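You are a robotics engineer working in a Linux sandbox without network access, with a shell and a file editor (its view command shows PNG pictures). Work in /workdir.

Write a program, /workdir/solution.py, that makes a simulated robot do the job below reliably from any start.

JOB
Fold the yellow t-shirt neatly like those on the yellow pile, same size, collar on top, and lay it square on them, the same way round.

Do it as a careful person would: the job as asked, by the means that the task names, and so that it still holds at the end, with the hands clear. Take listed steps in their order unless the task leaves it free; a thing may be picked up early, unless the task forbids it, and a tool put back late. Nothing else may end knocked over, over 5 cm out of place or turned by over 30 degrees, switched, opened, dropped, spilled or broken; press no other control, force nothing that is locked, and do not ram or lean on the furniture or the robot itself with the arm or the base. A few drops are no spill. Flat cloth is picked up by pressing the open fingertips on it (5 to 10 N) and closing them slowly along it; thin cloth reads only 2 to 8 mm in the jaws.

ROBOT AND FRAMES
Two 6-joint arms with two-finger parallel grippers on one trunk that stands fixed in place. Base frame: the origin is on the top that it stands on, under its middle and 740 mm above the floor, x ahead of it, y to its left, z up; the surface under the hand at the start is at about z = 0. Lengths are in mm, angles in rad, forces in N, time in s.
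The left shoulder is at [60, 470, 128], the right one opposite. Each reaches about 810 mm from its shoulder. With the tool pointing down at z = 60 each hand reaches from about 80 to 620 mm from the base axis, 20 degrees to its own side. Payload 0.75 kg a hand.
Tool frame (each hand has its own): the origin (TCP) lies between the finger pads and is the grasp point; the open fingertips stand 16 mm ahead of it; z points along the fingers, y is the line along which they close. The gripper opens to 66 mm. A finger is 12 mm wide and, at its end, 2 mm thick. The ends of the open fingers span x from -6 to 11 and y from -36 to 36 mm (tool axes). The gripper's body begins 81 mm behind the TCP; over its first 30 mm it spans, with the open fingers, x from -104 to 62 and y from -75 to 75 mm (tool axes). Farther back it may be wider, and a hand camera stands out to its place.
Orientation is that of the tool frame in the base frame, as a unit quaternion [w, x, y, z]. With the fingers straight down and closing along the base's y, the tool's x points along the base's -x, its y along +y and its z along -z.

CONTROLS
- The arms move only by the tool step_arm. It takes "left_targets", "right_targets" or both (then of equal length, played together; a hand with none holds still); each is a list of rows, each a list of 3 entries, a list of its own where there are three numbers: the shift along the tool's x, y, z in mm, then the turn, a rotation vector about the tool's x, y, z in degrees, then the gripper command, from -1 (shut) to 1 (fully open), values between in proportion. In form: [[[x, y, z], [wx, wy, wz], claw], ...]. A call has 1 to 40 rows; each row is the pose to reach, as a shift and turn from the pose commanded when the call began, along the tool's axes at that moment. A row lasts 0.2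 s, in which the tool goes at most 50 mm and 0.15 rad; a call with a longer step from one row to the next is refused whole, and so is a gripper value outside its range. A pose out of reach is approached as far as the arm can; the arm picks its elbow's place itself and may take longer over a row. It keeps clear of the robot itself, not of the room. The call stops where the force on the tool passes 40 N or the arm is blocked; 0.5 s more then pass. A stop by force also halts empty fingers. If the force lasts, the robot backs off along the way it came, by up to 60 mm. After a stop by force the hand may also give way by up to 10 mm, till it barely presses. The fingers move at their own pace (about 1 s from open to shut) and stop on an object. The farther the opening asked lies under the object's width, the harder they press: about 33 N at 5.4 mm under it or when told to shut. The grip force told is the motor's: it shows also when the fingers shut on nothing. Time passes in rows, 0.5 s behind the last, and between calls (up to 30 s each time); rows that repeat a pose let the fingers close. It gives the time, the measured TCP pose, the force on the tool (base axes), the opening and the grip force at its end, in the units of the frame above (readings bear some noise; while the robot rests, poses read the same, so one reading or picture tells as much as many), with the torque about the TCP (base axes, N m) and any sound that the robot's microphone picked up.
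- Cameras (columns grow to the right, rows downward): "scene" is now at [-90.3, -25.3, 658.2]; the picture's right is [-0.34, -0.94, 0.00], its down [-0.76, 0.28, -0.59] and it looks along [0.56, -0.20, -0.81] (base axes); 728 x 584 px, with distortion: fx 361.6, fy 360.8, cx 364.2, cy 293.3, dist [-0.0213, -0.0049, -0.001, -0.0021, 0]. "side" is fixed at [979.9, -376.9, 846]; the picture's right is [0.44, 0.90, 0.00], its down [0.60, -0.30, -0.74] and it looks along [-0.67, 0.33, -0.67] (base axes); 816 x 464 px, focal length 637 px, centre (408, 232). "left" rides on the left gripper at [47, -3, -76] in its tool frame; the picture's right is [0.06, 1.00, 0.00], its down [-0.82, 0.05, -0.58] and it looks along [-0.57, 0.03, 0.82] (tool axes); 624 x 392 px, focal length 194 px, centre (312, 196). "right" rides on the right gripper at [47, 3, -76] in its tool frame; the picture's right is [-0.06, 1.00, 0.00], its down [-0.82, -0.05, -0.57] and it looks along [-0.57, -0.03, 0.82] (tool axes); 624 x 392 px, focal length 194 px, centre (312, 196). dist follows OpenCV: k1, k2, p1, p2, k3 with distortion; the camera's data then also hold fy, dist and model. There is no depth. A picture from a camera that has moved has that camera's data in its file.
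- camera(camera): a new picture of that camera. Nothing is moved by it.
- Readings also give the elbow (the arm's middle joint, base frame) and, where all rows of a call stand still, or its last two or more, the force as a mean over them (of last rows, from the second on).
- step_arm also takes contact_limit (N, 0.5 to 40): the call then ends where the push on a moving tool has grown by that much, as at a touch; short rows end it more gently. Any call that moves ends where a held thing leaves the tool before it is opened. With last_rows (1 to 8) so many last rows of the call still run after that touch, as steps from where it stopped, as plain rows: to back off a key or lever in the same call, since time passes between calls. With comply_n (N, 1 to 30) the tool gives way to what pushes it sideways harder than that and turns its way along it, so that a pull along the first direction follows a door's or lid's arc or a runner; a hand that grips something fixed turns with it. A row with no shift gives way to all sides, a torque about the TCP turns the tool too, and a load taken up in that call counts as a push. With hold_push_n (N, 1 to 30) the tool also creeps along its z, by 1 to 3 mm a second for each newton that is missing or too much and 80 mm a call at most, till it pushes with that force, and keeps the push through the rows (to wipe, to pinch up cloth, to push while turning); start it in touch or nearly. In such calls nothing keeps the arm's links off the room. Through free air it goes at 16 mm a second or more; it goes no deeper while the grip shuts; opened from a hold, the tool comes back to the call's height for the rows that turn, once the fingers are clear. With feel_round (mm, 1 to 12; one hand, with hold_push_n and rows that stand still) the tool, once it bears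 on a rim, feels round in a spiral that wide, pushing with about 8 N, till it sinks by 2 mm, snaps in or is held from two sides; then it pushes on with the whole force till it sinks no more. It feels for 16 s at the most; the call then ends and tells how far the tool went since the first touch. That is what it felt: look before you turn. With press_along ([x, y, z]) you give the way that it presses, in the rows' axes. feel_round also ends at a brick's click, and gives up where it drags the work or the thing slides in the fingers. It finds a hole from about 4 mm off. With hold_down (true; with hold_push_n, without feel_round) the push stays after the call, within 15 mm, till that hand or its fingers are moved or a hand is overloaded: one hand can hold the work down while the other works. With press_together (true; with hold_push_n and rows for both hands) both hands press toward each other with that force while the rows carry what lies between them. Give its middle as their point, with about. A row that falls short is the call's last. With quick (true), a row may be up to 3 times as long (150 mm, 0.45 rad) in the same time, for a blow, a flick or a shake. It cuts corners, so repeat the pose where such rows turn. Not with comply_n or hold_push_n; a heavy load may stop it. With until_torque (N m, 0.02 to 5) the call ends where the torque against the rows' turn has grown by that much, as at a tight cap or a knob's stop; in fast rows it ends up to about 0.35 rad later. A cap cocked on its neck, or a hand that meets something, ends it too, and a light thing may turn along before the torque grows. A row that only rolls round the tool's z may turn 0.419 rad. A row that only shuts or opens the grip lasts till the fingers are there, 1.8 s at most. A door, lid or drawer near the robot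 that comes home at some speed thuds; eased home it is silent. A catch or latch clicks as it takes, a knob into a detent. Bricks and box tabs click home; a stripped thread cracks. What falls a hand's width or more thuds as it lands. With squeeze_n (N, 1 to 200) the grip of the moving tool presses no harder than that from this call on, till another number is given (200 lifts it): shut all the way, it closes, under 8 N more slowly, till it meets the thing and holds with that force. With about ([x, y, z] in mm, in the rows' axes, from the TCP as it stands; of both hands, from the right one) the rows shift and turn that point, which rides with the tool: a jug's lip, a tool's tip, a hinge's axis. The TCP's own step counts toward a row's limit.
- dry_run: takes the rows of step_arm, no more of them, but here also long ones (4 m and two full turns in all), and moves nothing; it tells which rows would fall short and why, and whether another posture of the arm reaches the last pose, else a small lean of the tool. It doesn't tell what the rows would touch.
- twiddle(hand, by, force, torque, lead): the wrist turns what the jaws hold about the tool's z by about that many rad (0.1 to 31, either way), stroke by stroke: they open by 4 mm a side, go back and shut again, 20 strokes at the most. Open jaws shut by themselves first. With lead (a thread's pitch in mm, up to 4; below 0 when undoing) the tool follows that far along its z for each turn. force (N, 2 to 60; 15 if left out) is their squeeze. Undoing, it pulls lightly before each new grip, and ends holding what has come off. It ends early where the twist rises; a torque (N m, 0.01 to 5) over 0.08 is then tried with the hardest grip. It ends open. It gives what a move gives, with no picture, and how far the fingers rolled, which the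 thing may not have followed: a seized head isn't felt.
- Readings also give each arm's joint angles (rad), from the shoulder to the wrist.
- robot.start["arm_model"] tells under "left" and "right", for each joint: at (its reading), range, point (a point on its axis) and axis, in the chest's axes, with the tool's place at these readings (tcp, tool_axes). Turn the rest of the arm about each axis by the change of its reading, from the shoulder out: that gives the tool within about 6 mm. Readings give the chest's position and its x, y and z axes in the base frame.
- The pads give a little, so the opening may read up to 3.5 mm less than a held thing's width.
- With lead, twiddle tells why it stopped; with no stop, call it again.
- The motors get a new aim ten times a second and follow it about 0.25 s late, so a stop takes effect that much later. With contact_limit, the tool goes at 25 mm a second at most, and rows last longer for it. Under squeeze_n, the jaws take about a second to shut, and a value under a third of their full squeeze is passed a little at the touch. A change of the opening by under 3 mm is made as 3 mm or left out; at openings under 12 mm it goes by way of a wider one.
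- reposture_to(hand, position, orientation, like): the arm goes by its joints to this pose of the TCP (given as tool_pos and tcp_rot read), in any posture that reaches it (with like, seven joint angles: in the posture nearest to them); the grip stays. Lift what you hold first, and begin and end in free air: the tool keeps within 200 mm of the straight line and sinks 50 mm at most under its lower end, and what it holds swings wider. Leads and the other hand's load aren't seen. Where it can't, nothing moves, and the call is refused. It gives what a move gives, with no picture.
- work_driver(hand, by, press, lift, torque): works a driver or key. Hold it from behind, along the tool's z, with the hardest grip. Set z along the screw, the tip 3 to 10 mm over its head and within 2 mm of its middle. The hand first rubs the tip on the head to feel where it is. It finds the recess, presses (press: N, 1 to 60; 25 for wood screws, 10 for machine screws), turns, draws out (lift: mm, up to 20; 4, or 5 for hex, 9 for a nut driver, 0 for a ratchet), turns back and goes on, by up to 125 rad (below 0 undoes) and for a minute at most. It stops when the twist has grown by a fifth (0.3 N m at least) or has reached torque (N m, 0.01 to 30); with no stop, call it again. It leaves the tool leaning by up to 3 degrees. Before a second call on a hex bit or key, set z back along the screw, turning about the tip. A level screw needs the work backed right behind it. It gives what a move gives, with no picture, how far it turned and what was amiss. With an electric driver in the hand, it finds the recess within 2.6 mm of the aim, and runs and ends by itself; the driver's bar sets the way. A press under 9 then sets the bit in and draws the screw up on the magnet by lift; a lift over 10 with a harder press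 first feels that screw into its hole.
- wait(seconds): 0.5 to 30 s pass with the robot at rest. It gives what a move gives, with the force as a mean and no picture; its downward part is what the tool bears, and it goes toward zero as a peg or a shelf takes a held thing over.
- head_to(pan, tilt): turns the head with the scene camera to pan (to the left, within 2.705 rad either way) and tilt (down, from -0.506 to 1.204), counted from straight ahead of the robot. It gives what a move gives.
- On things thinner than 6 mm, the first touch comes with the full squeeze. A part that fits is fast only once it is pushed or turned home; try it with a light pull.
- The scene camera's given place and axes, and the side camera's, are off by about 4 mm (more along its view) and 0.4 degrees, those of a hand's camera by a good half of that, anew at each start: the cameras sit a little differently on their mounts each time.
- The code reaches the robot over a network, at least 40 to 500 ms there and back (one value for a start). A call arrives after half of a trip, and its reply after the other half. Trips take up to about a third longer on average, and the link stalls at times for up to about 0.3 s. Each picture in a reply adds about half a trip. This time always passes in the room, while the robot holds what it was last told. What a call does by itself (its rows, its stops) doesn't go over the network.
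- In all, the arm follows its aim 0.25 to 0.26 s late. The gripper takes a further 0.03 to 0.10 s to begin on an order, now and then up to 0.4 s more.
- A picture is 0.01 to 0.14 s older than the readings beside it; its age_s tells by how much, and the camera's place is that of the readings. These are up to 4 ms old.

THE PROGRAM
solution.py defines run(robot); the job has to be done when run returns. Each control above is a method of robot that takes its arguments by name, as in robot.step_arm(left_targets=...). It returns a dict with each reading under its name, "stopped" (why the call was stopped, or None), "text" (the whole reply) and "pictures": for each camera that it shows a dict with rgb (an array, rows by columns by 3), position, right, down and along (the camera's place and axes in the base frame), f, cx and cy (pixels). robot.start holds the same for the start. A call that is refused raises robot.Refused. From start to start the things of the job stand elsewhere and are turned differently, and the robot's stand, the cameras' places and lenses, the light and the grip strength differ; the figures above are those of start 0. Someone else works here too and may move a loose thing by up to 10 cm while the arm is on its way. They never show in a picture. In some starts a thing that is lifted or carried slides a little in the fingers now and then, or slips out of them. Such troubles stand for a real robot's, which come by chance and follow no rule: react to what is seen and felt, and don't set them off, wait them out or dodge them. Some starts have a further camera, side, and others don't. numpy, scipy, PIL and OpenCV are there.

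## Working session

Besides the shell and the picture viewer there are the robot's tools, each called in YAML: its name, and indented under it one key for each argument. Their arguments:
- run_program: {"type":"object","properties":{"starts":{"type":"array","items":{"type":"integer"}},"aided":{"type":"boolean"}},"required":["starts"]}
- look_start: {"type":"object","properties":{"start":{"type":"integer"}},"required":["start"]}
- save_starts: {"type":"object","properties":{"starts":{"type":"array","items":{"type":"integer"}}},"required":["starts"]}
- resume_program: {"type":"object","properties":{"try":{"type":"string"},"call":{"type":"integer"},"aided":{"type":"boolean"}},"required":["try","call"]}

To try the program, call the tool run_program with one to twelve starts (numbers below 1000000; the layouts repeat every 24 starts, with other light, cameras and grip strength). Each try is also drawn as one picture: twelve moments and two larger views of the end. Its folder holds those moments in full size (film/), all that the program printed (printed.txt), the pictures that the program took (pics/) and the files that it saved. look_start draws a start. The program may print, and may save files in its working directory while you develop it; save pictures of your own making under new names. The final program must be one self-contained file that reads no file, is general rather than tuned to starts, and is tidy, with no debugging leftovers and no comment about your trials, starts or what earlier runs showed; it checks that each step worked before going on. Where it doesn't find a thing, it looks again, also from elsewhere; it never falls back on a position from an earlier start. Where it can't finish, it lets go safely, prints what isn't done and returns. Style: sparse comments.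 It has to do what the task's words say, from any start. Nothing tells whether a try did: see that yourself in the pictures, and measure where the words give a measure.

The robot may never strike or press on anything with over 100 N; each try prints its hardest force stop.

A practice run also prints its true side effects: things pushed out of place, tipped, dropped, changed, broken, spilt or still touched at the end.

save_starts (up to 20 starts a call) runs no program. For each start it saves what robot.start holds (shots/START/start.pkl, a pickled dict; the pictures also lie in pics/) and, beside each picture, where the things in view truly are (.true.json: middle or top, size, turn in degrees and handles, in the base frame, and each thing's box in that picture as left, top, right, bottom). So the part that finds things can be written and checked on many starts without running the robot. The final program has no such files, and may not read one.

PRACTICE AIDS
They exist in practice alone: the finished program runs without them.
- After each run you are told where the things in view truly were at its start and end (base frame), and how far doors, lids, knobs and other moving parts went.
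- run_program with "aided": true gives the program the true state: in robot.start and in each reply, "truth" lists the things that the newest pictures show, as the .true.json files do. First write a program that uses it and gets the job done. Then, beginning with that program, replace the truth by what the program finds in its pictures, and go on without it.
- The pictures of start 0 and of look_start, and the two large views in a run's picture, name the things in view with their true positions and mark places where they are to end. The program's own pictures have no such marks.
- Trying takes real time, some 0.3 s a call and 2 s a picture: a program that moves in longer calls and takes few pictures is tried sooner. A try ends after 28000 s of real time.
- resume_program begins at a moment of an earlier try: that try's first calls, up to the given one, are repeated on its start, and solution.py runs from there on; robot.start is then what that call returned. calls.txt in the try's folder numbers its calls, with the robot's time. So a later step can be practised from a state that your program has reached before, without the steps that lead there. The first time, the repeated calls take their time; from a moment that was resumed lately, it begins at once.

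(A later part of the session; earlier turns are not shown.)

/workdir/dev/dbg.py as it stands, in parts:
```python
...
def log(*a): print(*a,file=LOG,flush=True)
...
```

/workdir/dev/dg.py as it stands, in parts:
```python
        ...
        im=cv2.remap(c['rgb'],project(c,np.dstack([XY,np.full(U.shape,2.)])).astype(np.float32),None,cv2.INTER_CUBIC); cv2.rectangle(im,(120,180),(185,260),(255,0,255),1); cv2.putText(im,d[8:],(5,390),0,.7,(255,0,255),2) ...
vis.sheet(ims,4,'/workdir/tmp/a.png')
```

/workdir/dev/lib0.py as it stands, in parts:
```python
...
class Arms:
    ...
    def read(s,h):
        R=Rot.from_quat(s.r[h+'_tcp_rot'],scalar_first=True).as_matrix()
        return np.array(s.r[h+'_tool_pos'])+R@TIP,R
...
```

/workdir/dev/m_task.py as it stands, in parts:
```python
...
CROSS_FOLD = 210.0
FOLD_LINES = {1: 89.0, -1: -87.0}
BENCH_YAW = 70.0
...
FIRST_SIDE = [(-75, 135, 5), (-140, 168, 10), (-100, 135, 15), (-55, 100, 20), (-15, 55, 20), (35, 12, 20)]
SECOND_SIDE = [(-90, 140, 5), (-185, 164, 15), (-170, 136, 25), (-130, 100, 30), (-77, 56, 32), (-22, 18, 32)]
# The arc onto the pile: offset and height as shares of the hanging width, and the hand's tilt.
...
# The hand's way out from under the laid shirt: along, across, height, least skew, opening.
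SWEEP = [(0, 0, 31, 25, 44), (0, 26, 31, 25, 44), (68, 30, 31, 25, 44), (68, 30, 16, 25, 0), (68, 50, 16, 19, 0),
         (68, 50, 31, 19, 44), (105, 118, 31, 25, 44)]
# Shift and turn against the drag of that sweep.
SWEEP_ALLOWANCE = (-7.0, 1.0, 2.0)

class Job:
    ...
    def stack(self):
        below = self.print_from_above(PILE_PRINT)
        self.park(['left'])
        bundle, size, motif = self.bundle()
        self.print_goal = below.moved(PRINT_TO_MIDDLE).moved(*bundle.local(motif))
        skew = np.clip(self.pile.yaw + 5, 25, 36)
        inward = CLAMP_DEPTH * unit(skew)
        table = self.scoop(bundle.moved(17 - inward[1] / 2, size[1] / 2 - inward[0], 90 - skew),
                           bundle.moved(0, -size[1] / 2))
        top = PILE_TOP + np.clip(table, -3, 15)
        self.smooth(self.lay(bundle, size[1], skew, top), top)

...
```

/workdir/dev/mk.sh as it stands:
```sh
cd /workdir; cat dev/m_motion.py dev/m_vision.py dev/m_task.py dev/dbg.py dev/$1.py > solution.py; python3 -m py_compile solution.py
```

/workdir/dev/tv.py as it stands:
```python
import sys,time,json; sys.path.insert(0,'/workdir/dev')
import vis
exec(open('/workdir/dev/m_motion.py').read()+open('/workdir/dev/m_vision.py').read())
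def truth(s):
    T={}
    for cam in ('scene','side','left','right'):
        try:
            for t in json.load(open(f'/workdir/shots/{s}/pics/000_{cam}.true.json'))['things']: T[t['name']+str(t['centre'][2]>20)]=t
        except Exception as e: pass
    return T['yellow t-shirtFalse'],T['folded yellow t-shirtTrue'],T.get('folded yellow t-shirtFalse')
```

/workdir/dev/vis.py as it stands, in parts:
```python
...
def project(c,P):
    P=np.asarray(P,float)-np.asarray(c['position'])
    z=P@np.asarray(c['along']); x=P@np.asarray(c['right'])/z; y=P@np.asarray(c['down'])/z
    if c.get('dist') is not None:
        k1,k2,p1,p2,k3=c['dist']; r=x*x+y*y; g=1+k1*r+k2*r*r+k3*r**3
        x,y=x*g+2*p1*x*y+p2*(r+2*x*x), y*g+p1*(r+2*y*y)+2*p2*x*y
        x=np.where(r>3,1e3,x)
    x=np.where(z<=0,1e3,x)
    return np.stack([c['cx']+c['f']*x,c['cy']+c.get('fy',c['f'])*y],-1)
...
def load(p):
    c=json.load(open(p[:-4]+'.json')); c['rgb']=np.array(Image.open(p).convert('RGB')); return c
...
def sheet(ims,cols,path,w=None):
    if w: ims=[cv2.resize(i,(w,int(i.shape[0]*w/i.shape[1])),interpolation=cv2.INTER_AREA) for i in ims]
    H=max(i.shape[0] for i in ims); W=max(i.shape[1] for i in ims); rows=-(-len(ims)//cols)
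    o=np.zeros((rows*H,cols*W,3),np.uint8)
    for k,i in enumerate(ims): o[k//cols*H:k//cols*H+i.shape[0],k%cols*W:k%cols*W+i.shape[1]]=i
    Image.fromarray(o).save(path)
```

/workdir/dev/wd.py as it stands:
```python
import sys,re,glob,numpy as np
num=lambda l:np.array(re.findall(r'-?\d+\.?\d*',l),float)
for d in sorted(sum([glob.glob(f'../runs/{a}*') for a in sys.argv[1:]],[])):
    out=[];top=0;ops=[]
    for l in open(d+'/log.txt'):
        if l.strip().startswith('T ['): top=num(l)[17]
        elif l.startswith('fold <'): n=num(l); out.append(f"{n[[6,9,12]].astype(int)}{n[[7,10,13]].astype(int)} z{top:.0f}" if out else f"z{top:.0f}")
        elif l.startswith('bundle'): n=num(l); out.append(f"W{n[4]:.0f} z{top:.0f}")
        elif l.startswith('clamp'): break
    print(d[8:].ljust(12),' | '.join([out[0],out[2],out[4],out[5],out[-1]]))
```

View /workdir/runs/042_start28/film.png

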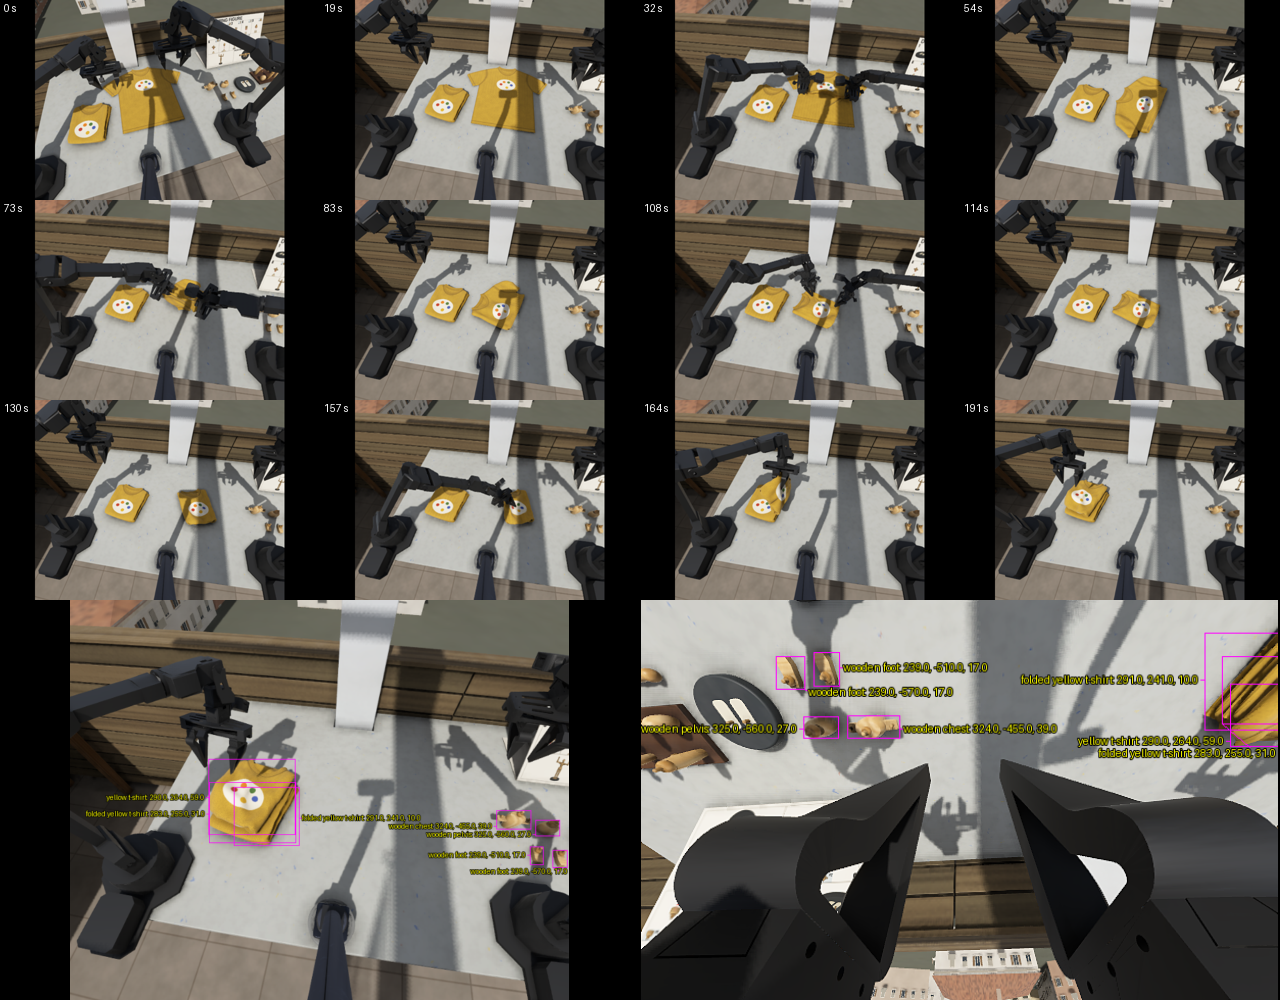

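```bash
cd /workdir/dev; cat > fz.py <<'E'
# fz.py cam index RUN.. : crop around the pile in the index-th (from the end) picture of that camera
import sys,glob,re
from vis import *
ims=[];W=470
for d in sorted(sum([glob.glob(f'../runs/{a}*') for a in sys.argv[3:]],[])):
    x,y=map(float,re.findall(r'-?\d+\.?\d*',[l for l in open(d+'/log.txt') if l.startswith('pile')][-1])[:2]); z=60;r=190
    c=load(sorted(glob.glob(d+f'/pics/*{sys.argv[1]}.png'))[int(sys.argv[2])])
    p=project(c,[x,y,z]); k=c['f']*r/(np.array([x,y,z])-c['position']).dot(c['along']); s=W/2/k
    im=cv2.warpAffine(c['rgb'],np.array([[s,0,W/2-s*p[0]],[0,s,W*.45-s*p[1]]]),(W,int(W*.9)),flags=cv2.INTER_CUBIC)
    cv2.putText(im,d[8:],(5,im.shape[0]-8),0,.7,(255,0,255),2); ims.append(im)
sheet(ims,4,'/workdir/tmp/a.png')
E
python3 fz.py scene -2 042; cp ../tmp/a.png ../tmp/b.png; python3 fz.py scene -1 042
```

```text
(no output)
```

View /workdir/tmp/b.png

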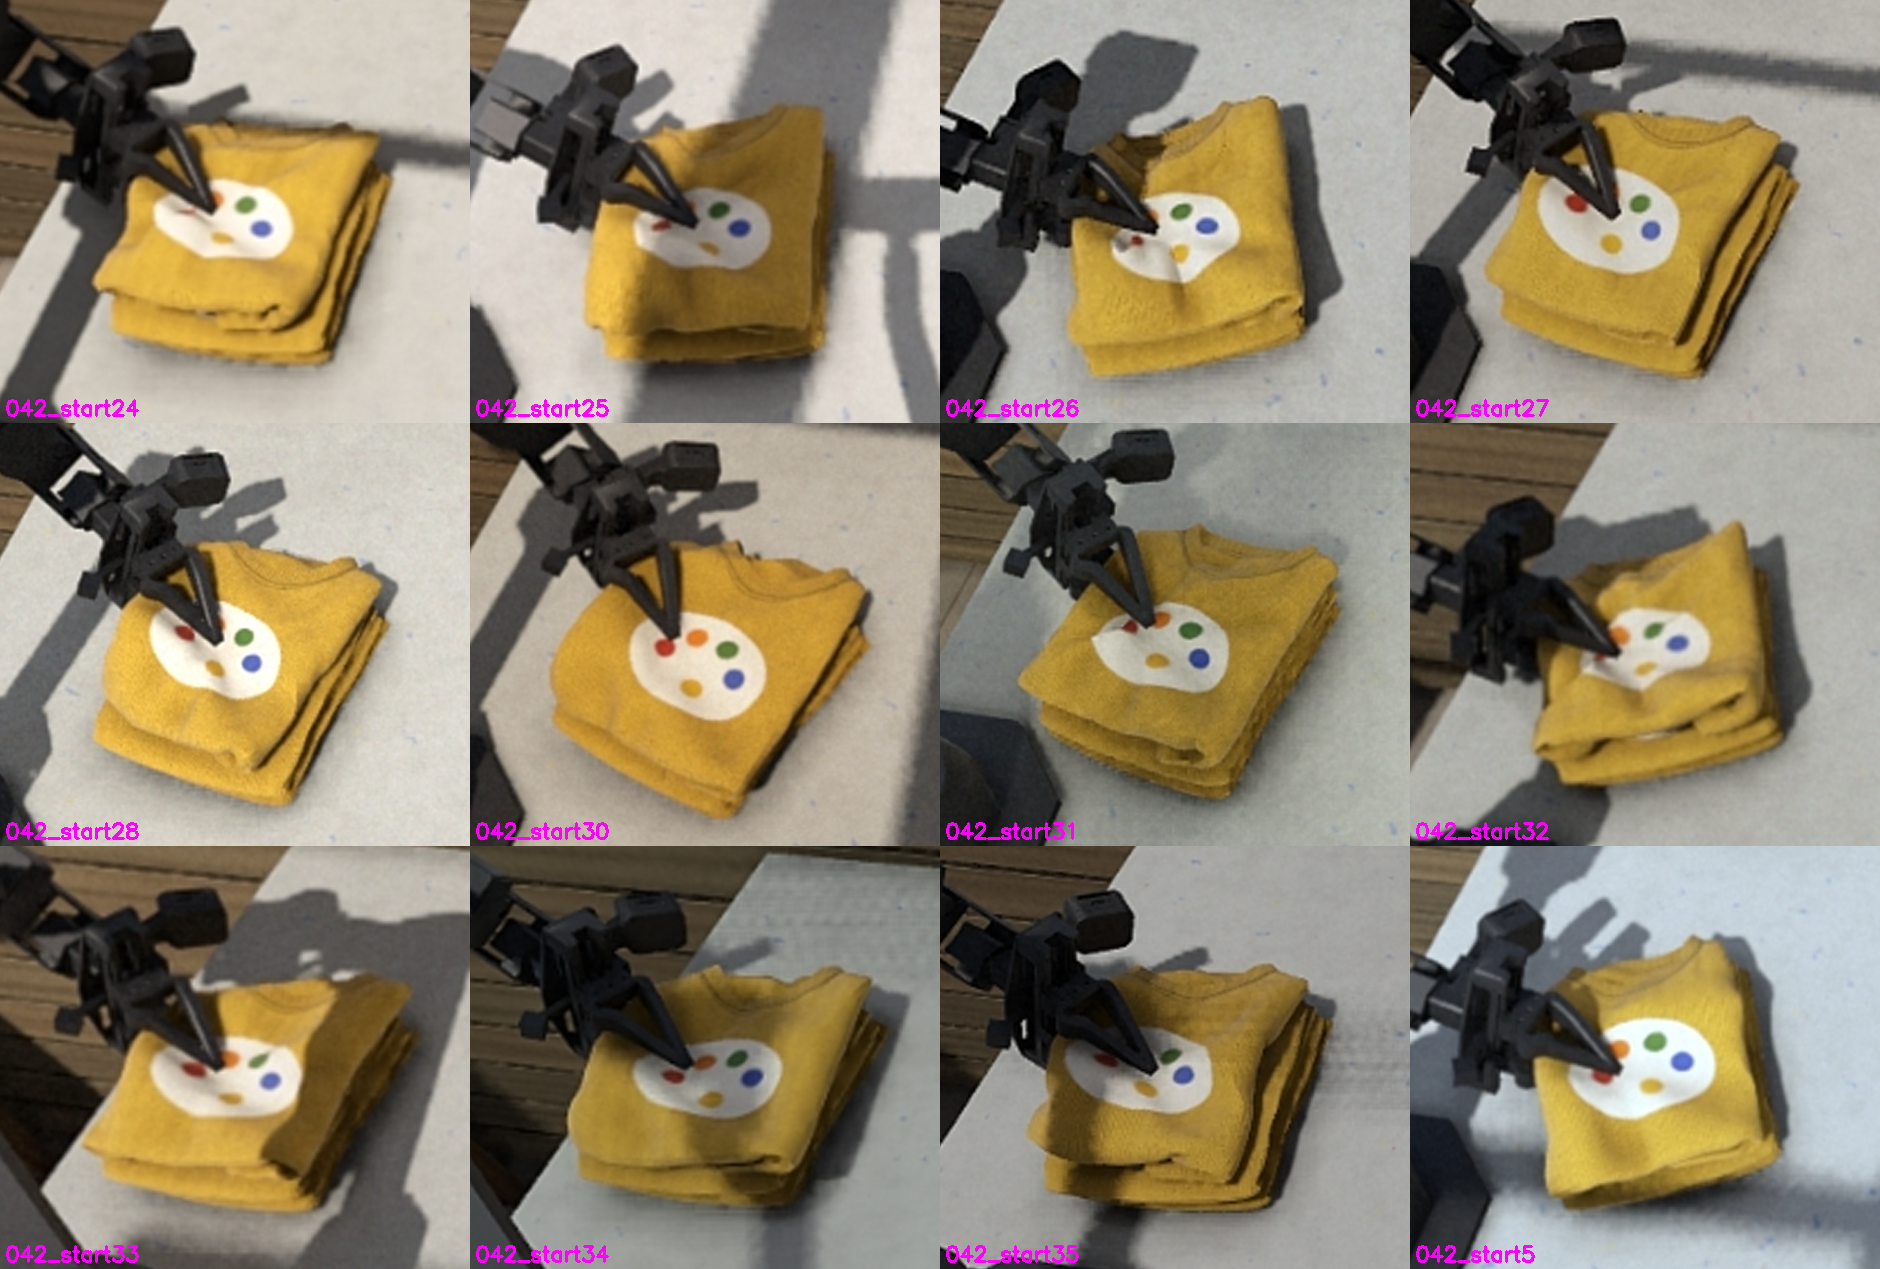

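View /workdir/tmp/a.png

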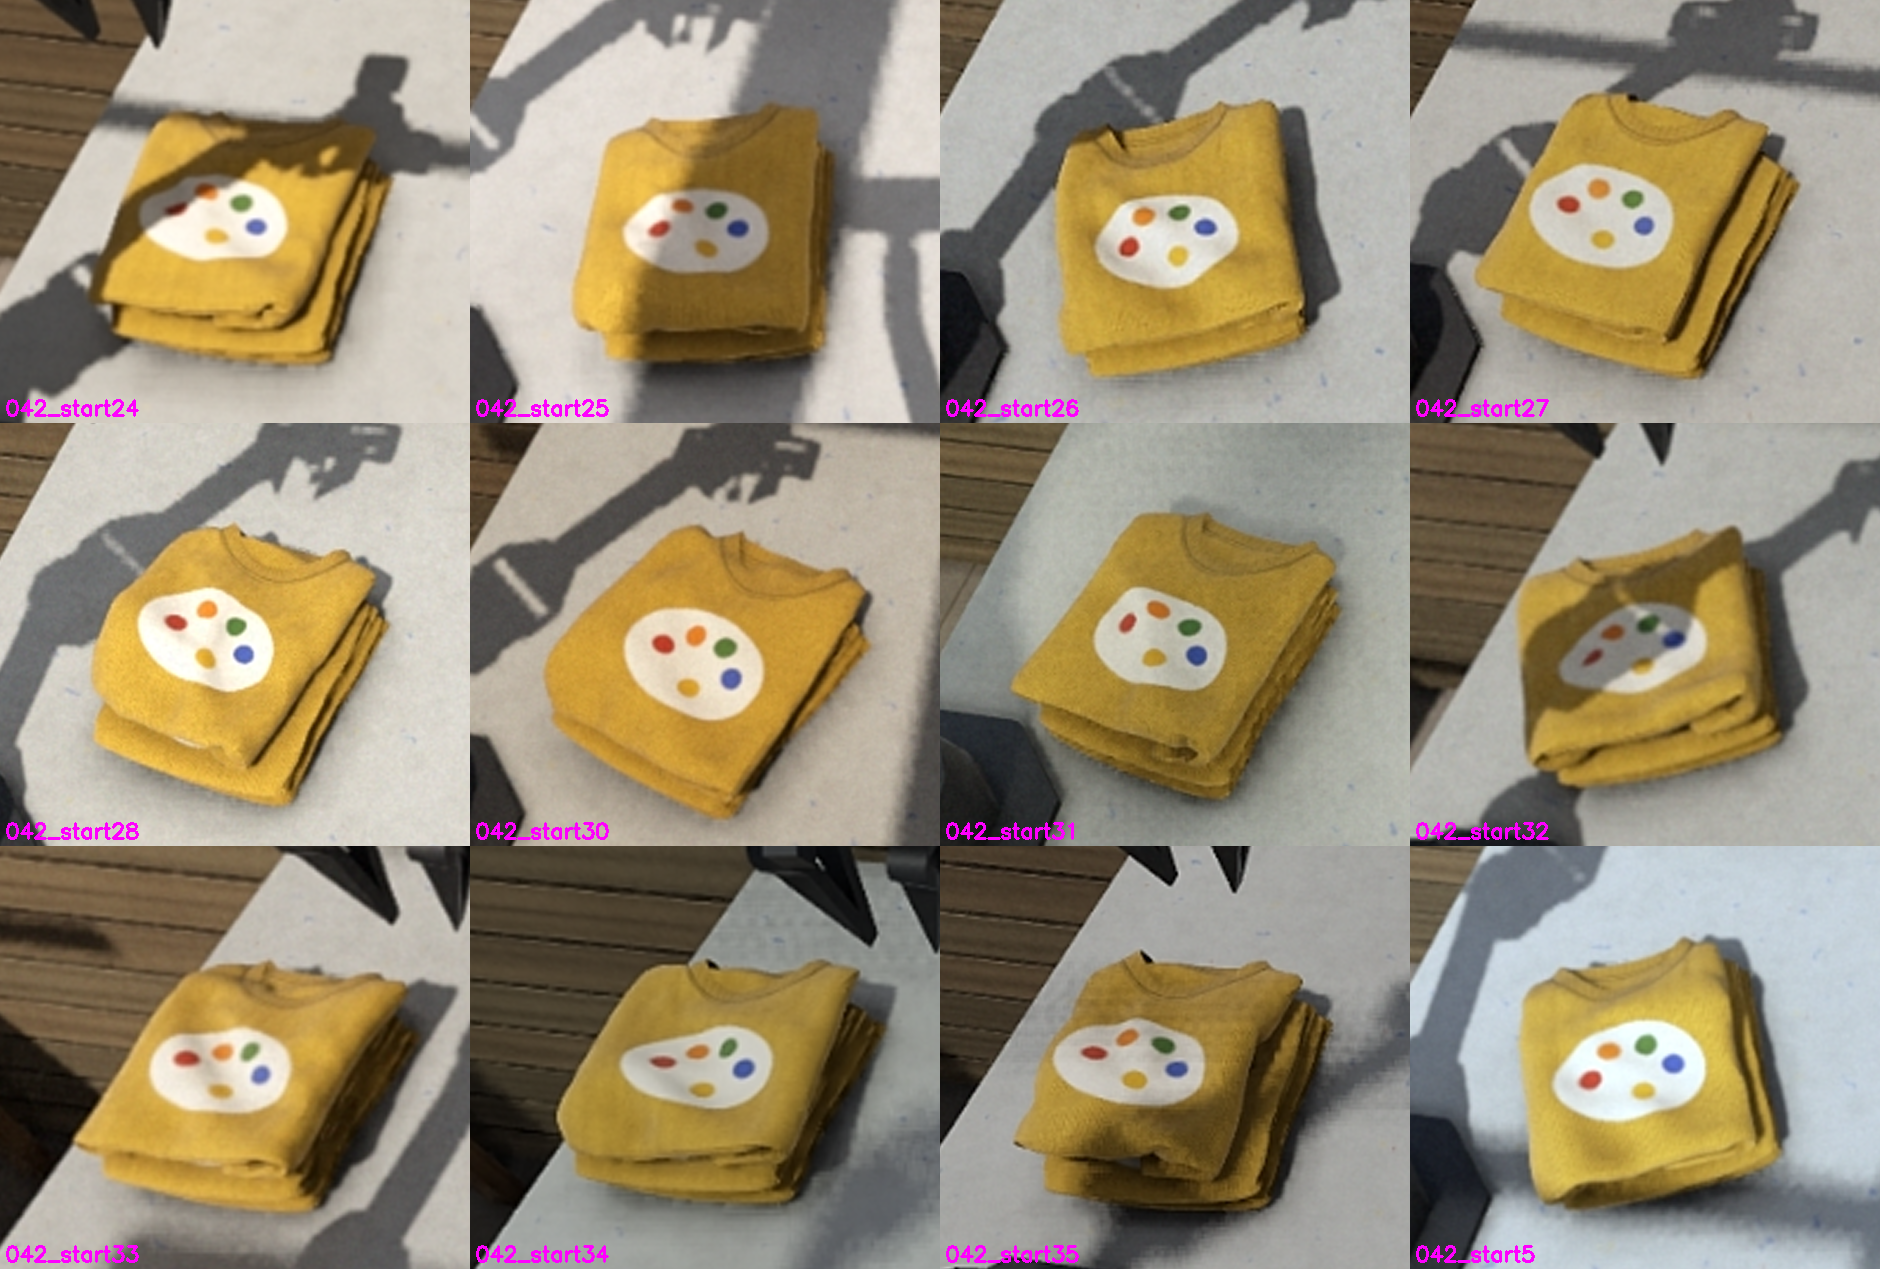

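```bash
cd /workdir/dev; cp m_task.py m_task_042.py; cat > ed.py <<'E'
import sys
def edit(name,*pairs):
    s=open(name).read()
    for a,b in zip(pairs[::2],pairs[1::2]):
        assert s.count(a)==1,(s.count(a),a)
        s=s.replace(a,b)
    open(name,'w').write(s)
E
python3 - <<'E'
from ed import edit
edit('m_task.py',"{1: 89.0, -1: -87.0}","{1: 91.0, -1: -91.0}",
"[(-90, 140, 5), (-185, 164, 15), (-170, 136, 25),","[(-90, 137, 5), (-182, 160, 15), (-168, 134, 25),",
"17 - inward[1] / 2","14 - inward[1] / 2",
"""(0, 26, 31, 25, 44), (68, 30, 31, 25, 44), (68, 30, 16, 25, 0), (68, 50, 16, 19, 0),
         (68, 50, 31""","""(-8, 28, 31, 25, 44), (-55, 42, 31, 25, 44), (0, 40, 31, 25, 44), (70, 30, 31, 25, 44),
         (70, 30, 16, 25, 0), (70, 50, 16, 19, 0), (70, 50, 31""",
"(-7.0, 1.0, 2.0)","(-6.0, -1.0, 1.0)")
E
python3 k.py 0 | paste -s; bash mk.sh full
```

```text
start 0	start 1	start 2	start 3	start 4	start 5	start 6	start 7	start 8	start 9	start 10	start 11
```

run_program:
  starts: [24,25,26,27,28,29,30,7,32,33,34,35]
  aided: true

```text
start 24: the program ran to its end; ended at 191 s after 120 calls; force stops 0; side effects: none; picture: runs/043_start24/film.png
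truly, at the start (base frame, mm): yellow t-shirt middle [401.0, -83.0, 2.0], its own corners (two of the hem, then the upper outer ends) [[197.0, 116.0, 2.0], [147.0, -213.0, 2.0], [477.0, -350.0, 3.0], [552.0, 149.0, 3.0]], the middle of its top edge [602.0, -113.0, 2.0], 100% lying open; folded yellow t-shirt middle [350.0, 330.0, 31.0], turned -87.0 degrees; folded yellow t-shirt middle [363.0, 324.0, 10.0], turned -89.0 degrees; wooden chest middle [324.0, -455.0, 39.0], turned -90.0 degrees; wooden foot middle [239.0, -510.0, 17.0], turned -90.0 degrees
truly, at the end (base frame, mm): yellow t-shirt middle [350.0, 339.0, 54.0], its own corners (two of the hem, then the upper outer ends) [[428.0, 347.0, 43.0], [431.0, 296.0, 45.0], [404.0, 387.0, 51.0], [357.0, 291.0, 43.0]], the middle of its top edge [467.0, 332.0, 42.0], 27% lying open; folded yellow t-shirt middle [350.0, 330.0, 31.0], turned -87.0 degrees; folded yellow t-shirt middle [363.0, 324.0, 10.0], turned -89.0 degrees; wooden chest middle [324.0, -455.0, 39.0], turned -90.0 degrees; wooden foot middle [239.0, -510.0, 17.0], turned -90.0 degrees; wooden pelvis middle [325.0, -560.0, 27.0], turned -90.0 degrees; wooden foot middle [239.0, -570.0, 17.0], turned -90.0 degrees
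The shirt lies folded on the pile.

start 25: the program ran to its end; ended at 194 s after 119 calls; force stops 0; side effects: none; picture: runs/043_start25/film.png
truly, at the start (base frame, mm): yellow t-shirt middle [373.0, -88.0, 2.0], its own corners (two of the hem, then the upper outer ends) [[146.0, 84.0, 2.0], [137.0, -248.0, 2.0], [481.0, -343.0, 3.0], [494.0, 161.0, 3.0]], the middle of its top edge [576.0, -93.0, 2.0], 100% lying open; folded yellow t-shirt middle [249.0, 242.0, 31.0], turned -76.0 degrees; folded yellow t-shirt middle [263.0, 243.0, 10.0], turned -79.0 degrees; wooden chest middle [324.0, -455.0, 39.0], turned -90.0 degrees; wooden foot middle [239.0, -510.0, 17.0], turned -90.0 degrees; wooden pelvis middle [325.0, -560.0, 27.0], turned -90.0 degrees; wooden foot middle [239.0, -570.0, 17.0], turned -90.0 degrees
truly, at the end (base frame, mm): yellow t-shirt middle [236.0, 248.0, 53.0], its own corners (two of the hem, then the upper outer ends) [[286.0, 282.0, 43.0], [308.0, 238.0, 52.0], [268.0, 290.0, 56.0], [220.0, 242.0, 42.0]], the middle of its top edge [356.0, 262.0, 43.0], 30% lying open; folded yellow t-shirt middle [249.0, 242.0, 31.0], turned -76.0 degrees; folded yellow t-shirt middle [263.0, 243.0, 10.0], turned -79.0 degrees; wooden chest middle [324.0, -455.0, 39.0], turned -90.0 degrees; wooden foot middle [239.0, -510.0, 17.0], turned -90.0 degrees; wooden pelvis middle [325.0, -560.0, 27.0], turned -90.0 degrees; wooden foot middle [239.0, -570.0, 17.0], turned -90.0 degrees
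The shirt lies folded on the pile.

start 26: the program ran to its end; ended at 214 s after 121 calls; force stops 0; side effects: none; picture: runs/043_start26/film.png
truly, at the start (base frame, mm): yellow t-shirt middle [458.0, -56.0, 2.0], its own corners (two of the hem, then the upper outer ends) [[250.0, 139.0, 2.0], [207.0, -191.0, 2.0], [540.0, -321.0, 3.0], [605.0, 178.0, 3.0]], the middle of its top edge [657.0, -81.0, 4.0], 100% lying open; folded yellow t-shirt middle [215.0, 247.0, 31.0], turned -67.0 degrees; folded yellow t-shirt middle [228.0, 243.0, 10.0], turned -69.0 degrees; wooden chest middle [324.0, -455.0, 39.0], turned -90.0 degrees; wooden foot middle [239.0, -510.0, 17.0], turned -90.0 degrees
truly, at the end (base frame, mm): yellow t-shirt middle [205.0, 240.0, 56.0], its own corners (two of the hem, then the upper outer ends) [[265.0, 265.0, 44.0], [280.0, 261.0, 45.0], [217.0, 279.0, 53.0], [235.0, 195.0, 43.0]], the middle of its top edge [314.0, 293.0, 41.0], 27% lying open; folded yellow t-shirt middle [207.0, 243.0, 31.0], turned -64.0 degrees; folded yellow t-shirt middle [223.0, 242.0, 10.0], turned -68.0 degrees; wooden chest middle [324.0, -455.0, 39.0], turned -90.0 degrees; wooden foot middle [239.0, -510.0, 17.0], turned -90.0 degrees; wooden pelvis middle [325.0, -560.0, 27.0], turned -90.0 degrees; wooden foot middle [239.0, -570.0, 17.0], turned -90.0 degrees
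The shirt lies folded on the pile.

start 27: the program ran to its end; ended at 190 s after 119 calls; force stops 0; side effects: none; picture: runs/043_start27/film.png
truly, at the start (base frame, mm): yellow t-shirt middle [372.0, -66.0, 2.0], its own corners (two of the hem, then the upper outer ends) [[160.0, 125.0, 2.0], [124.0, -206.0, 2.0], [458.0, -329.0, 3.0], [514.0, 173.0, 3.0]], the middle of its top edge [574.0, -88.0, 2.0], 100% lying open; wooden chest middle [324.0, -455.0, 39.0], turned -90.0 degrees; folded yellow t-shirt middle [213.0, 255.0, 31.0], turned -98.0 degrees; folded yellow t-shirt middle [222.0, 239.0, 10.0], turned -100.0 degrees; wooden foot middle [239.0, -510.0, 17.0], turned -90.0 degrees; wooden pelvis middle [325.0, -560.0, 27.0], turned -90.0 degrees; wooden foot middle [239.0, -570.0, 17.0], turned -90.0 degrees
truly, at the end (base frame, mm): yellow t-shirt middle [207.0, 261.0, 55.0], its own corners (two of the hem, then the upper outer ends) [[279.0, 279.0, 43.0], [280.0, 212.0, 54.0], [257.0, 288.0, 57.0], [195.0, 238.0, 42.0]], the middle of its top edge [323.0, 230.0, 43.0], 30% lying open; folded yellow t-shirt middle [213.0, 255.0, 31.0], turned -98.0 degrees; folded yellow t-shirt middle [222.0, 239.0, 10.0], turned -100.0 degrees; wooden chest middle [324.0, -455.0, 39.0], turned -90.0 degrees; wooden foot middle [239.0, -510.0, 17.0], turned -90.0 degrees; wooden pelvis middle [325.0, -560.0, 27.0], turned -90.0 degrees; wooden foot middle [239.0, -570.0, 17.0], turned -90.0 degrees
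The shirt lies folded on the pile.

start 28: the program ran to its end; ended at 188 s after 123 calls; force stops 0; side effects: none; picture: runs/043_start28/film.png
truly, at the start (base frame, mm): yellow t-shirt middle [409.0, -70.0, 2.0], its own corners (two of the hem, then the upper outer ends) [[181.0, 100.0, 2.0], [175.0, -232.0, 2.0], [519.0, -324.0, 3.0], [528.0, 180.0, 3.0]], the middle of its top edge [612.0, -74.0, 2.0], 100% lying open; folded yellow t-shirt middle [283.0, 255.0, 31.0], turned -99.0 degrees; folded yellow t-shirt middle [291.0, 241.0, 10.0], turned -102.0 degrees; wooden chest middle [324.0, -455.0, 39.0], turned -90.0 degrees; wooden foot middle [239.0, -510.0, 17.0], turned -90.0 degrees
truly, at the end (base frame, mm): yellow t-shirt middle [279.0, 247.0, 55.0], its own corners (two of the hem, then the upper outer ends) [[353.0, 248.0, 43.0], [354.0, 216.0, 46.0], [330.0, 285.0, 54.0], [273.0, 216.0, 43.0]], the middle of its top edge [398.0, 227.0, 40.0], 28% lying open; folded yellow t-shirt middle [283.0, 255.0, 31.0], turned -99.0 degrees; folded yellow t-shirt middle [291.0, 241.0, 10.0], turned -102.0 degrees; wooden chest middle [324.0, -455.0, 39.0], turned -90.0 degrees; wooden foot middle [239.0, -510.0, 17.0], turned -90.0 degrees; wooden pelvis middle [325.0, -560.0, 27.0], turned -90.0 degrees; wooden foot middle [239.0, -570.0, 17.0], turned -90.0 degrees
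The shirt lies folded on the pile.

start 29: the program ran to its end; ended at 196 s after 118 calls; force stops 0; side effects: none; picture: runs/043_start29/film.png
truly, at the start (base frame, mm): yellow t-shirt middle [394.0, -66.0, 2.0], its own corners (two of the hem, then the upper outer ends) [[133.0, 50.0, 2.0], [202.0, -276.0, 2.0], [558.0, -289.0, 3.0], [453.0, 203.0, 3.0]], the middle of its top edge [593.0, -24.0, 2.0], 100% lying open; folded yellow t-shirt middle [222.0, 267.0, 31.0], turned -64.0 degrees; folded yellow t-shirt middle [235.0, 262.0, 10.0], turned -67.0 degrees; wooden chest middle [324.0, -455.0, 39.0], turned -90.0 degrees; wooden foot middle [239.0, -510.0, 17.0], turned -90.0 degrees; wooden pelvis middle [325.0, -560.0, 27.0], turned -90.0 degrees
truly, at the end (base frame, mm): yellow t-shirt middle [200.0, 264.0, 58.0], its own corners (two of the hem, then the upper outer ends) [[271.0, 287.0, 43.0], [273.0, 251.0, 48.0], [226.0, 299.0, 56.0], [231.0, 219.0, 43.0]], the middle of its top edge [307.0, 305.0, 45.0], 25% lying open; folded yellow t-shirt middle [214.0, 262.0, 31.0], turned -66.0 degrees; folded yellow t-shirt middle [244.0, 274.0, 10.0], turned -66.0 degrees; wooden chest middle [324.0, -455.0, 39.0], turned -90.0 degrees; wooden foot middle [239.0, -510.0, 17.0], turned -90.0 degrees; wooden pelvis middle [325.0, -560.0, 27.0], turned -90.0 degrees; wooden foot middle [239.0, -570.0, 17.0], turned -90.0 degrees
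Stopped: it lies 21 mm and 7 degrees off. Not done: squaring the shirt with the pile.

start 30: the program ran to its end; ended at 222 s after 122 calls; force stops 0; side effects: none; picture: runs/043_start30/film.png
truly, at the start (base frame, mm): yellow t-shirt middle [464.0, -102.0, 2.0], its own corners (two of the hem, then the upper outer ends) [[243.0, 77.0, 2.0], [224.0, -255.0, 2.0], [566.0, -359.0, 3.0], [595.0, 140.0, 4.0]], the middle of its top edge [666.0, -111.0, 2.0], 100% lying open; folded yellow t-shirt middle [248.0, 255.0, 31.0], turned -109.0 degrees; folded yellow t-shirt middle [254.0, 246.0, 10.0], turned -112.0 degrees; wooden chest middle [324.0, -455.0, 39.0], turned -90.0 degrees; wooden foot middle [239.0, -510.0, 17.0], turned -90.0 degrees; wooden pelvis middle [325.0, -560.0, 27.0], turned -90.0 degrees; wooden foot middle [239.0, -570.0, 17.0], turned -90.0 degrees
truly, at the end (base frame, mm): yellow t-shirt middle [243.0, 264.0, 56.0], its own corners (two of the hem, then the upper outer ends) [[310.0, 271.0, 43.0], [307.0, 217.0, 45.0], [291.0, 282.0, 59.0], [236.0, 235.0, 42.0]], the middle of its top edge [351.0, 213.0, 43.0], 29% lying open; folded yellow t-shirt middle [248.0, 255.0, 31.0], turned -109.0 degrees; folded yellow t-shirt middle [254.0, 246.0, 10.0], turned -112.0 degrees; wooden chest middle [324.0, -455.0, 39.0], turned -90.0 degrees; wooden foot middle [239.0, -510.0, 17.0], turned -90.0 degrees; wooden pelvis middle [325.0, -560.0, 27.0], turned -90.0 degrees; wooden foot middle [239.0, -570.0, 17.0], turned -90.0 degrees
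The shirt lies folded on the pile.

start 7: the program ran to its end; ended at 189 s after 119 calls; force stops 0; side effects: none; picture: runs/043_start7/film.png
truly, at the start (base frame, mm): yellow t-shirt middle [445.0, -106.0, 2.0], its own corners (two of the hem, then the upper outer ends) [[203.0, 45.0, 2.0], [225.0, -288.0, 3.0], [574.0, -350.0, 2.0], [543.0, 153.0, 4.0]], the middle of its top edge [647.0, -93.0, 2.0], 100% lying open; wooden chest middle [324.0, -455.0, 39.0], turned -90.0 degrees; wooden pelvis middle [325.0, -560.0, 27.0], turned -90.0 degrees; wooden foot middle [239.0, -510.0, 17.0], turned -90.0 degrees; folded yellow t-shirt middle [244.0, 300.0, 31.0], turned -101.0 degrees; wooden foot middle [239.0, -570.0, 17.0], turned -90.0 degrees; folded yellow t-shirt middle [246.0, 293.0, 10.0], turned -102.0 degrees; figure plinth middle [295.0, -690.0, 15.0], turned -90.0 degrees; leaflet middle [588.0, -730.0, 133.0], turned -90.0 degrees; wooden thigh middle [354.0, -815.0, 51.0], turned -90.0 degrees; wooden head middle [294.0, -815.0, 32.0], turned -90.0 degrees; wooden upper arm middle [227.0, -820.0, 13.0], turned -90.0 degrees; wooden shin middle [294.0, -868.0, 47.0], turned -90.0 degrees
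truly, at the end (base frame, mm): yellow t-shirt middle [234.0, 292.0, 54.0], its own corners (two of the hem, then the upper outer ends) [[313.0, 296.0, 43.0], [290.0, 224.0, 58.0], [278.0, 335.0, 52.0], [250.0, 252.0, 43.0]], the middle of its top edge [353.0, 276.0, 43.0], 29% lying open; folded yellow t-shirt middle [244.0, 300.0, 31.0], turned -101.0 degrees; folded yellow t-shirt middle [246.0, 293.0, 10.0], turned -102.0 degrees; wooden chest middle [324.0, -455.0, 39.0], turned -90.0 degrees; wooden foot middle [239.0, -510.0, 17.0], turned -90.0 degrees; wooden pelvis middle [325.0, -560.0, 27.0], turned -90.0 degrees; wooden foot middle [239.0, -570.0, 17.0], turned -90.0 degrees
The shirt lies folded on the pile.

start 32: the program ran to its end; ended at 190 s after 120 calls; force stops 0; side effects: none; picture: runs/043_start32/film.png
truly, at the start (base frame, mm): yellow t-shirt middle [415.0, -51.0, 2.0], its own corners (two of the hem, then the upper outer ends) [[199.0, 135.0, 2.0], [170.0, -196.0, 2.0], [508.0, -312.0, 3.0], [554.0, 188.0, 3.0]], the middle of its top edge [616.0, -67.0, 2.0], 100% lying open; folded yellow t-shirt middle [331.0, 404.0, 31.0], turned -64.0 degrees; folded yellow t-shirt middle [343.0, 399.0, 10.0], turned -67.0 degrees; wooden chest middle [274.0, -405.0, 39.0], turned -90.0 degrees; wooden foot middle [189.0, -460.0, 17.0], turned -90.0 degrees; wooden pelvis middle [275.0, -510.0, 27.0], turned -90.0 degrees
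truly, at the end (base frame, mm): yellow t-shirt middle [324.0, 396.0, 52.0], its own corners (two of the hem, then the upper outer ends) [[378.0, 466.0, 43.0], [423.0, 398.0, 43.0], [348.0, 446.0, 50.0], [356.0, 387.0, 42.0]], the middle of its top edge [437.0, 439.0, 43.0], 31% lying open; folded yellow t-shirt middle [330.0, 406.0, 31.0], turned -63.0 degrees; folded yellow t-shirt middle [343.0, 400.0, 10.0], turned -66.0 degrees; wooden chest middle [274.0, -405.0, 39.0], turned -90.0 degrees; wooden foot middle [189.0, -460.0, 17.0], turned -90.0 degrees; wooden pelvis middle [275.0, -510.0, 27.0], turned -90.0 degrees; wooden foot middle [189.0, -520.0, 17.0], turned -90.0 degrees
The shirt lies folded on the pile.

start 33: the program ran to its end; ended at 199 s after 119 calls; force stops 0; side effects: none; picture: runs/043_start33/film.png
truly, at the start (base frame, mm): yellow t-shirt middle [371.0, 128.0, 2.0], its own corners (two of the hem, then the upper outer ends) [[178.0, 337.0, 2.0], [111.0, 11.0, 2.0], [433.0, -142.0, 3.0], [534.0, 352.0, 3.0]], the middle of its top edge [570.0, 87.0, 2.0], 100% lying open; wooden chest middle [274.0, -255.0, 39.0], turned -90.0 degrees; wooden foot middle [189.0, -310.0, 17.0], turned -90.0 degrees; folded yellow t-shirt middle [344.0, 579.0, 31.0], turned -88.0 degrees; wooden pelvis middle [275.0, -360.0, 27.0], turned -90.0 degrees; folded yellow t-shirt middle [355.0, 572.0, 10.0], turned -91.0 degrees; wooden foot middle [189.0, -370.0, 17.0], turned -90.0 degrees
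truly, at the end (base frame, mm): yellow t-shirt middle [336.0, 580.0, 56.0], its own corners (two of the hem, then the upper outer ends) [[396.0, 597.0, 43.0], [413.0, 561.0, 45.0], [379.0, 623.0, 62.0], [338.0, 540.0, 48.0]], the middle of its top edge [451.0, 570.0, 43.0], 26% lying open; folded yellow t-shirt middle [344.0, 579.0, 31.0], turned -88.0 degrees; folded yellow t-shirt middle [355.0, 572.0, 10.0], turned -91.0 degrees; wooden chest middle [274.0, -255.0, 39.0], turned -90.0 degrees; wooden pelvis middle [275.0, -360.0, 27.0], turned -90.0 degrees; wooden foot middle [189.0, -310.0, 17.0], turned -90.0 degrees; wooden foot middle [189.0, -370.0, 17.0], turned -90.0 degrees; figure plinth middle [245.0, -490.0, 15.0], turned -90.0 degrees; leaflet middle [538.0, -530.0, 133.0], turned -90.0 degrees; wooden thigh middle [304.0, -615.0, 51.0], turned -90.0 degrees; wooden head middle [244.0, -615.0, 32.0], turned -90.0 degrees
The shirt lies folded on the pile.

start 34: the program ran to its end; ended at 221 s after 118 calls; force stops 0; side effects: none; picture: runs/043_start34/film.png
truly, at the start (base frame, mm): yellow t-shirt middle [385.0, 123.0, 2.0], its own corners (two of the hem, then the upper outer ends) [[116.0, 217.0, 2.0], [210.0, -102.0, 2.0], [566.0, -87.0, 3.0], [424.0, 397.0, 3.0]], the middle of its top edge [580.0, 180.0, 2.0], 100% lying open; wooden chest middle [274.0, -255.0, 39.0], turned -90.0 degrees; wooden foot middle [189.0, -310.0, 17.0], turned -90.0 degrees; wooden pelvis middle [275.0, -360.0, 27.0], turned -90.0 degrees; folded yellow t-shirt middle [374.0, 592.0, 31.0], turned -86.0 degrees; wooden foot middle [189.0, -370.0, 17.0], turned -90.0 degrees; folded yellow t-shirt middle [388.0, 588.0, 10.0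], turned -88.0 degrees
truly, at the end (base frame, mm): yellow t-shirt middle [370.0, 591.0, 54.0], its own corners (two of the hem, then the upper outer ends) [[447.0, 612.0, 43.0], [461.0, 590.0, 44.0], [399.0, 645.0, 50.0], [385.0, 549.0, 43.0]], the middle of its top edge [490.0, 606.0, 43.0], 28% lying open; folded yellow t-shirt middle [376.0, 597.0, 31.0], turned -85.0 degrees; folded yellow t-shirt middle [389.0, 592.0, 10.0], turned -88.0 degrees; wooden chest middle [274.0, -255.0, 39.0], turned -90.0 degrees; wooden pelvis middle [275.0, -360.0, 27.0], turned -90.0 degrees; wooden foot middle [189.0, -310.0, 17.0], turned -90.0 degrees; wooden foot middle [189.0, -370.0, 17.0], turned -90.0 degrees; figure plinth middle [245.0, -490.0, 15.0], turned -90.0 degrees; leaflet middle [538.0, -530.0, 133.0], turned -90.0 degrees; wooden thigh middle [304.0, -615.0, 51.0], turned -90.0 degrees; wooden head middle [244.0, -615.0, 32.0], turned -90.0 degrees
The shirt lies folded on the pile.

start 35: the program ran to its end; ended at 189 s after 118 calls; force stops 0; side effects: none; picture: runs/043_start35/film.png
truly, at the start (base frame, mm): yellow t-shirt middle [379.0, 15.0, 2.0], its own corners (two of the hem, then the upper outer ends) [[139.0, 169.0, 2.0], [157.0, -163.0, 2.0], [506.0, -230.0, 3.0], [481.0, 273.0, 3.0]], the middle of its top edge [582.0, 26.0, 2.0], 100% lying open; folded yellow t-shirt middle [326.0, 432.0, 31.0], turned -82.0 degrees; folded yellow t-shirt middle [339.0, 431.0, 10.0], turned -85.0 degrees; wooden chest middle [324.0, -355.0, 39.0], turned -90.0 degrees; wooden foot middle [239.0, -410.0, 17.0], turned -90.0 degrees
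truly, at the end (base frame, mm): yellow t-shirt middle [316.0, 439.0, 55.0], its own corners (two of the hem, then the upper outer ends) [[387.0, 490.0, 43.0], [406.0, 430.0, 46.0], [347.0, 473.0, 54.0], [326.0, 416.0, 43.0]], the middle of its top edge [433.0, 455.0, 43.0], 29% lying open; folded yellow t-shirt middle [326.0, 432.0, 31.0], turned -82.0 degrees; folded yellow t-shirt middle [339.0, 431.0, 10.0], turned -85.0 degrees; wooden chest middle [324.0, -355.0, 39.0], turned -90.0 degrees; wooden foot middle [239.0, -410.0, 17.0], turned -90.0 degrees; wooden pelvis middle [325.0, -460.0, 27.0], turned -90.0 degrees; wooden foot middle [239.0, -470.0, 17.0], turned -90.0 degrees; figure plinth middle [295.0, -590.0, 15.0], turned -90.0 degrees
The shirt lies folded on the pile.
```

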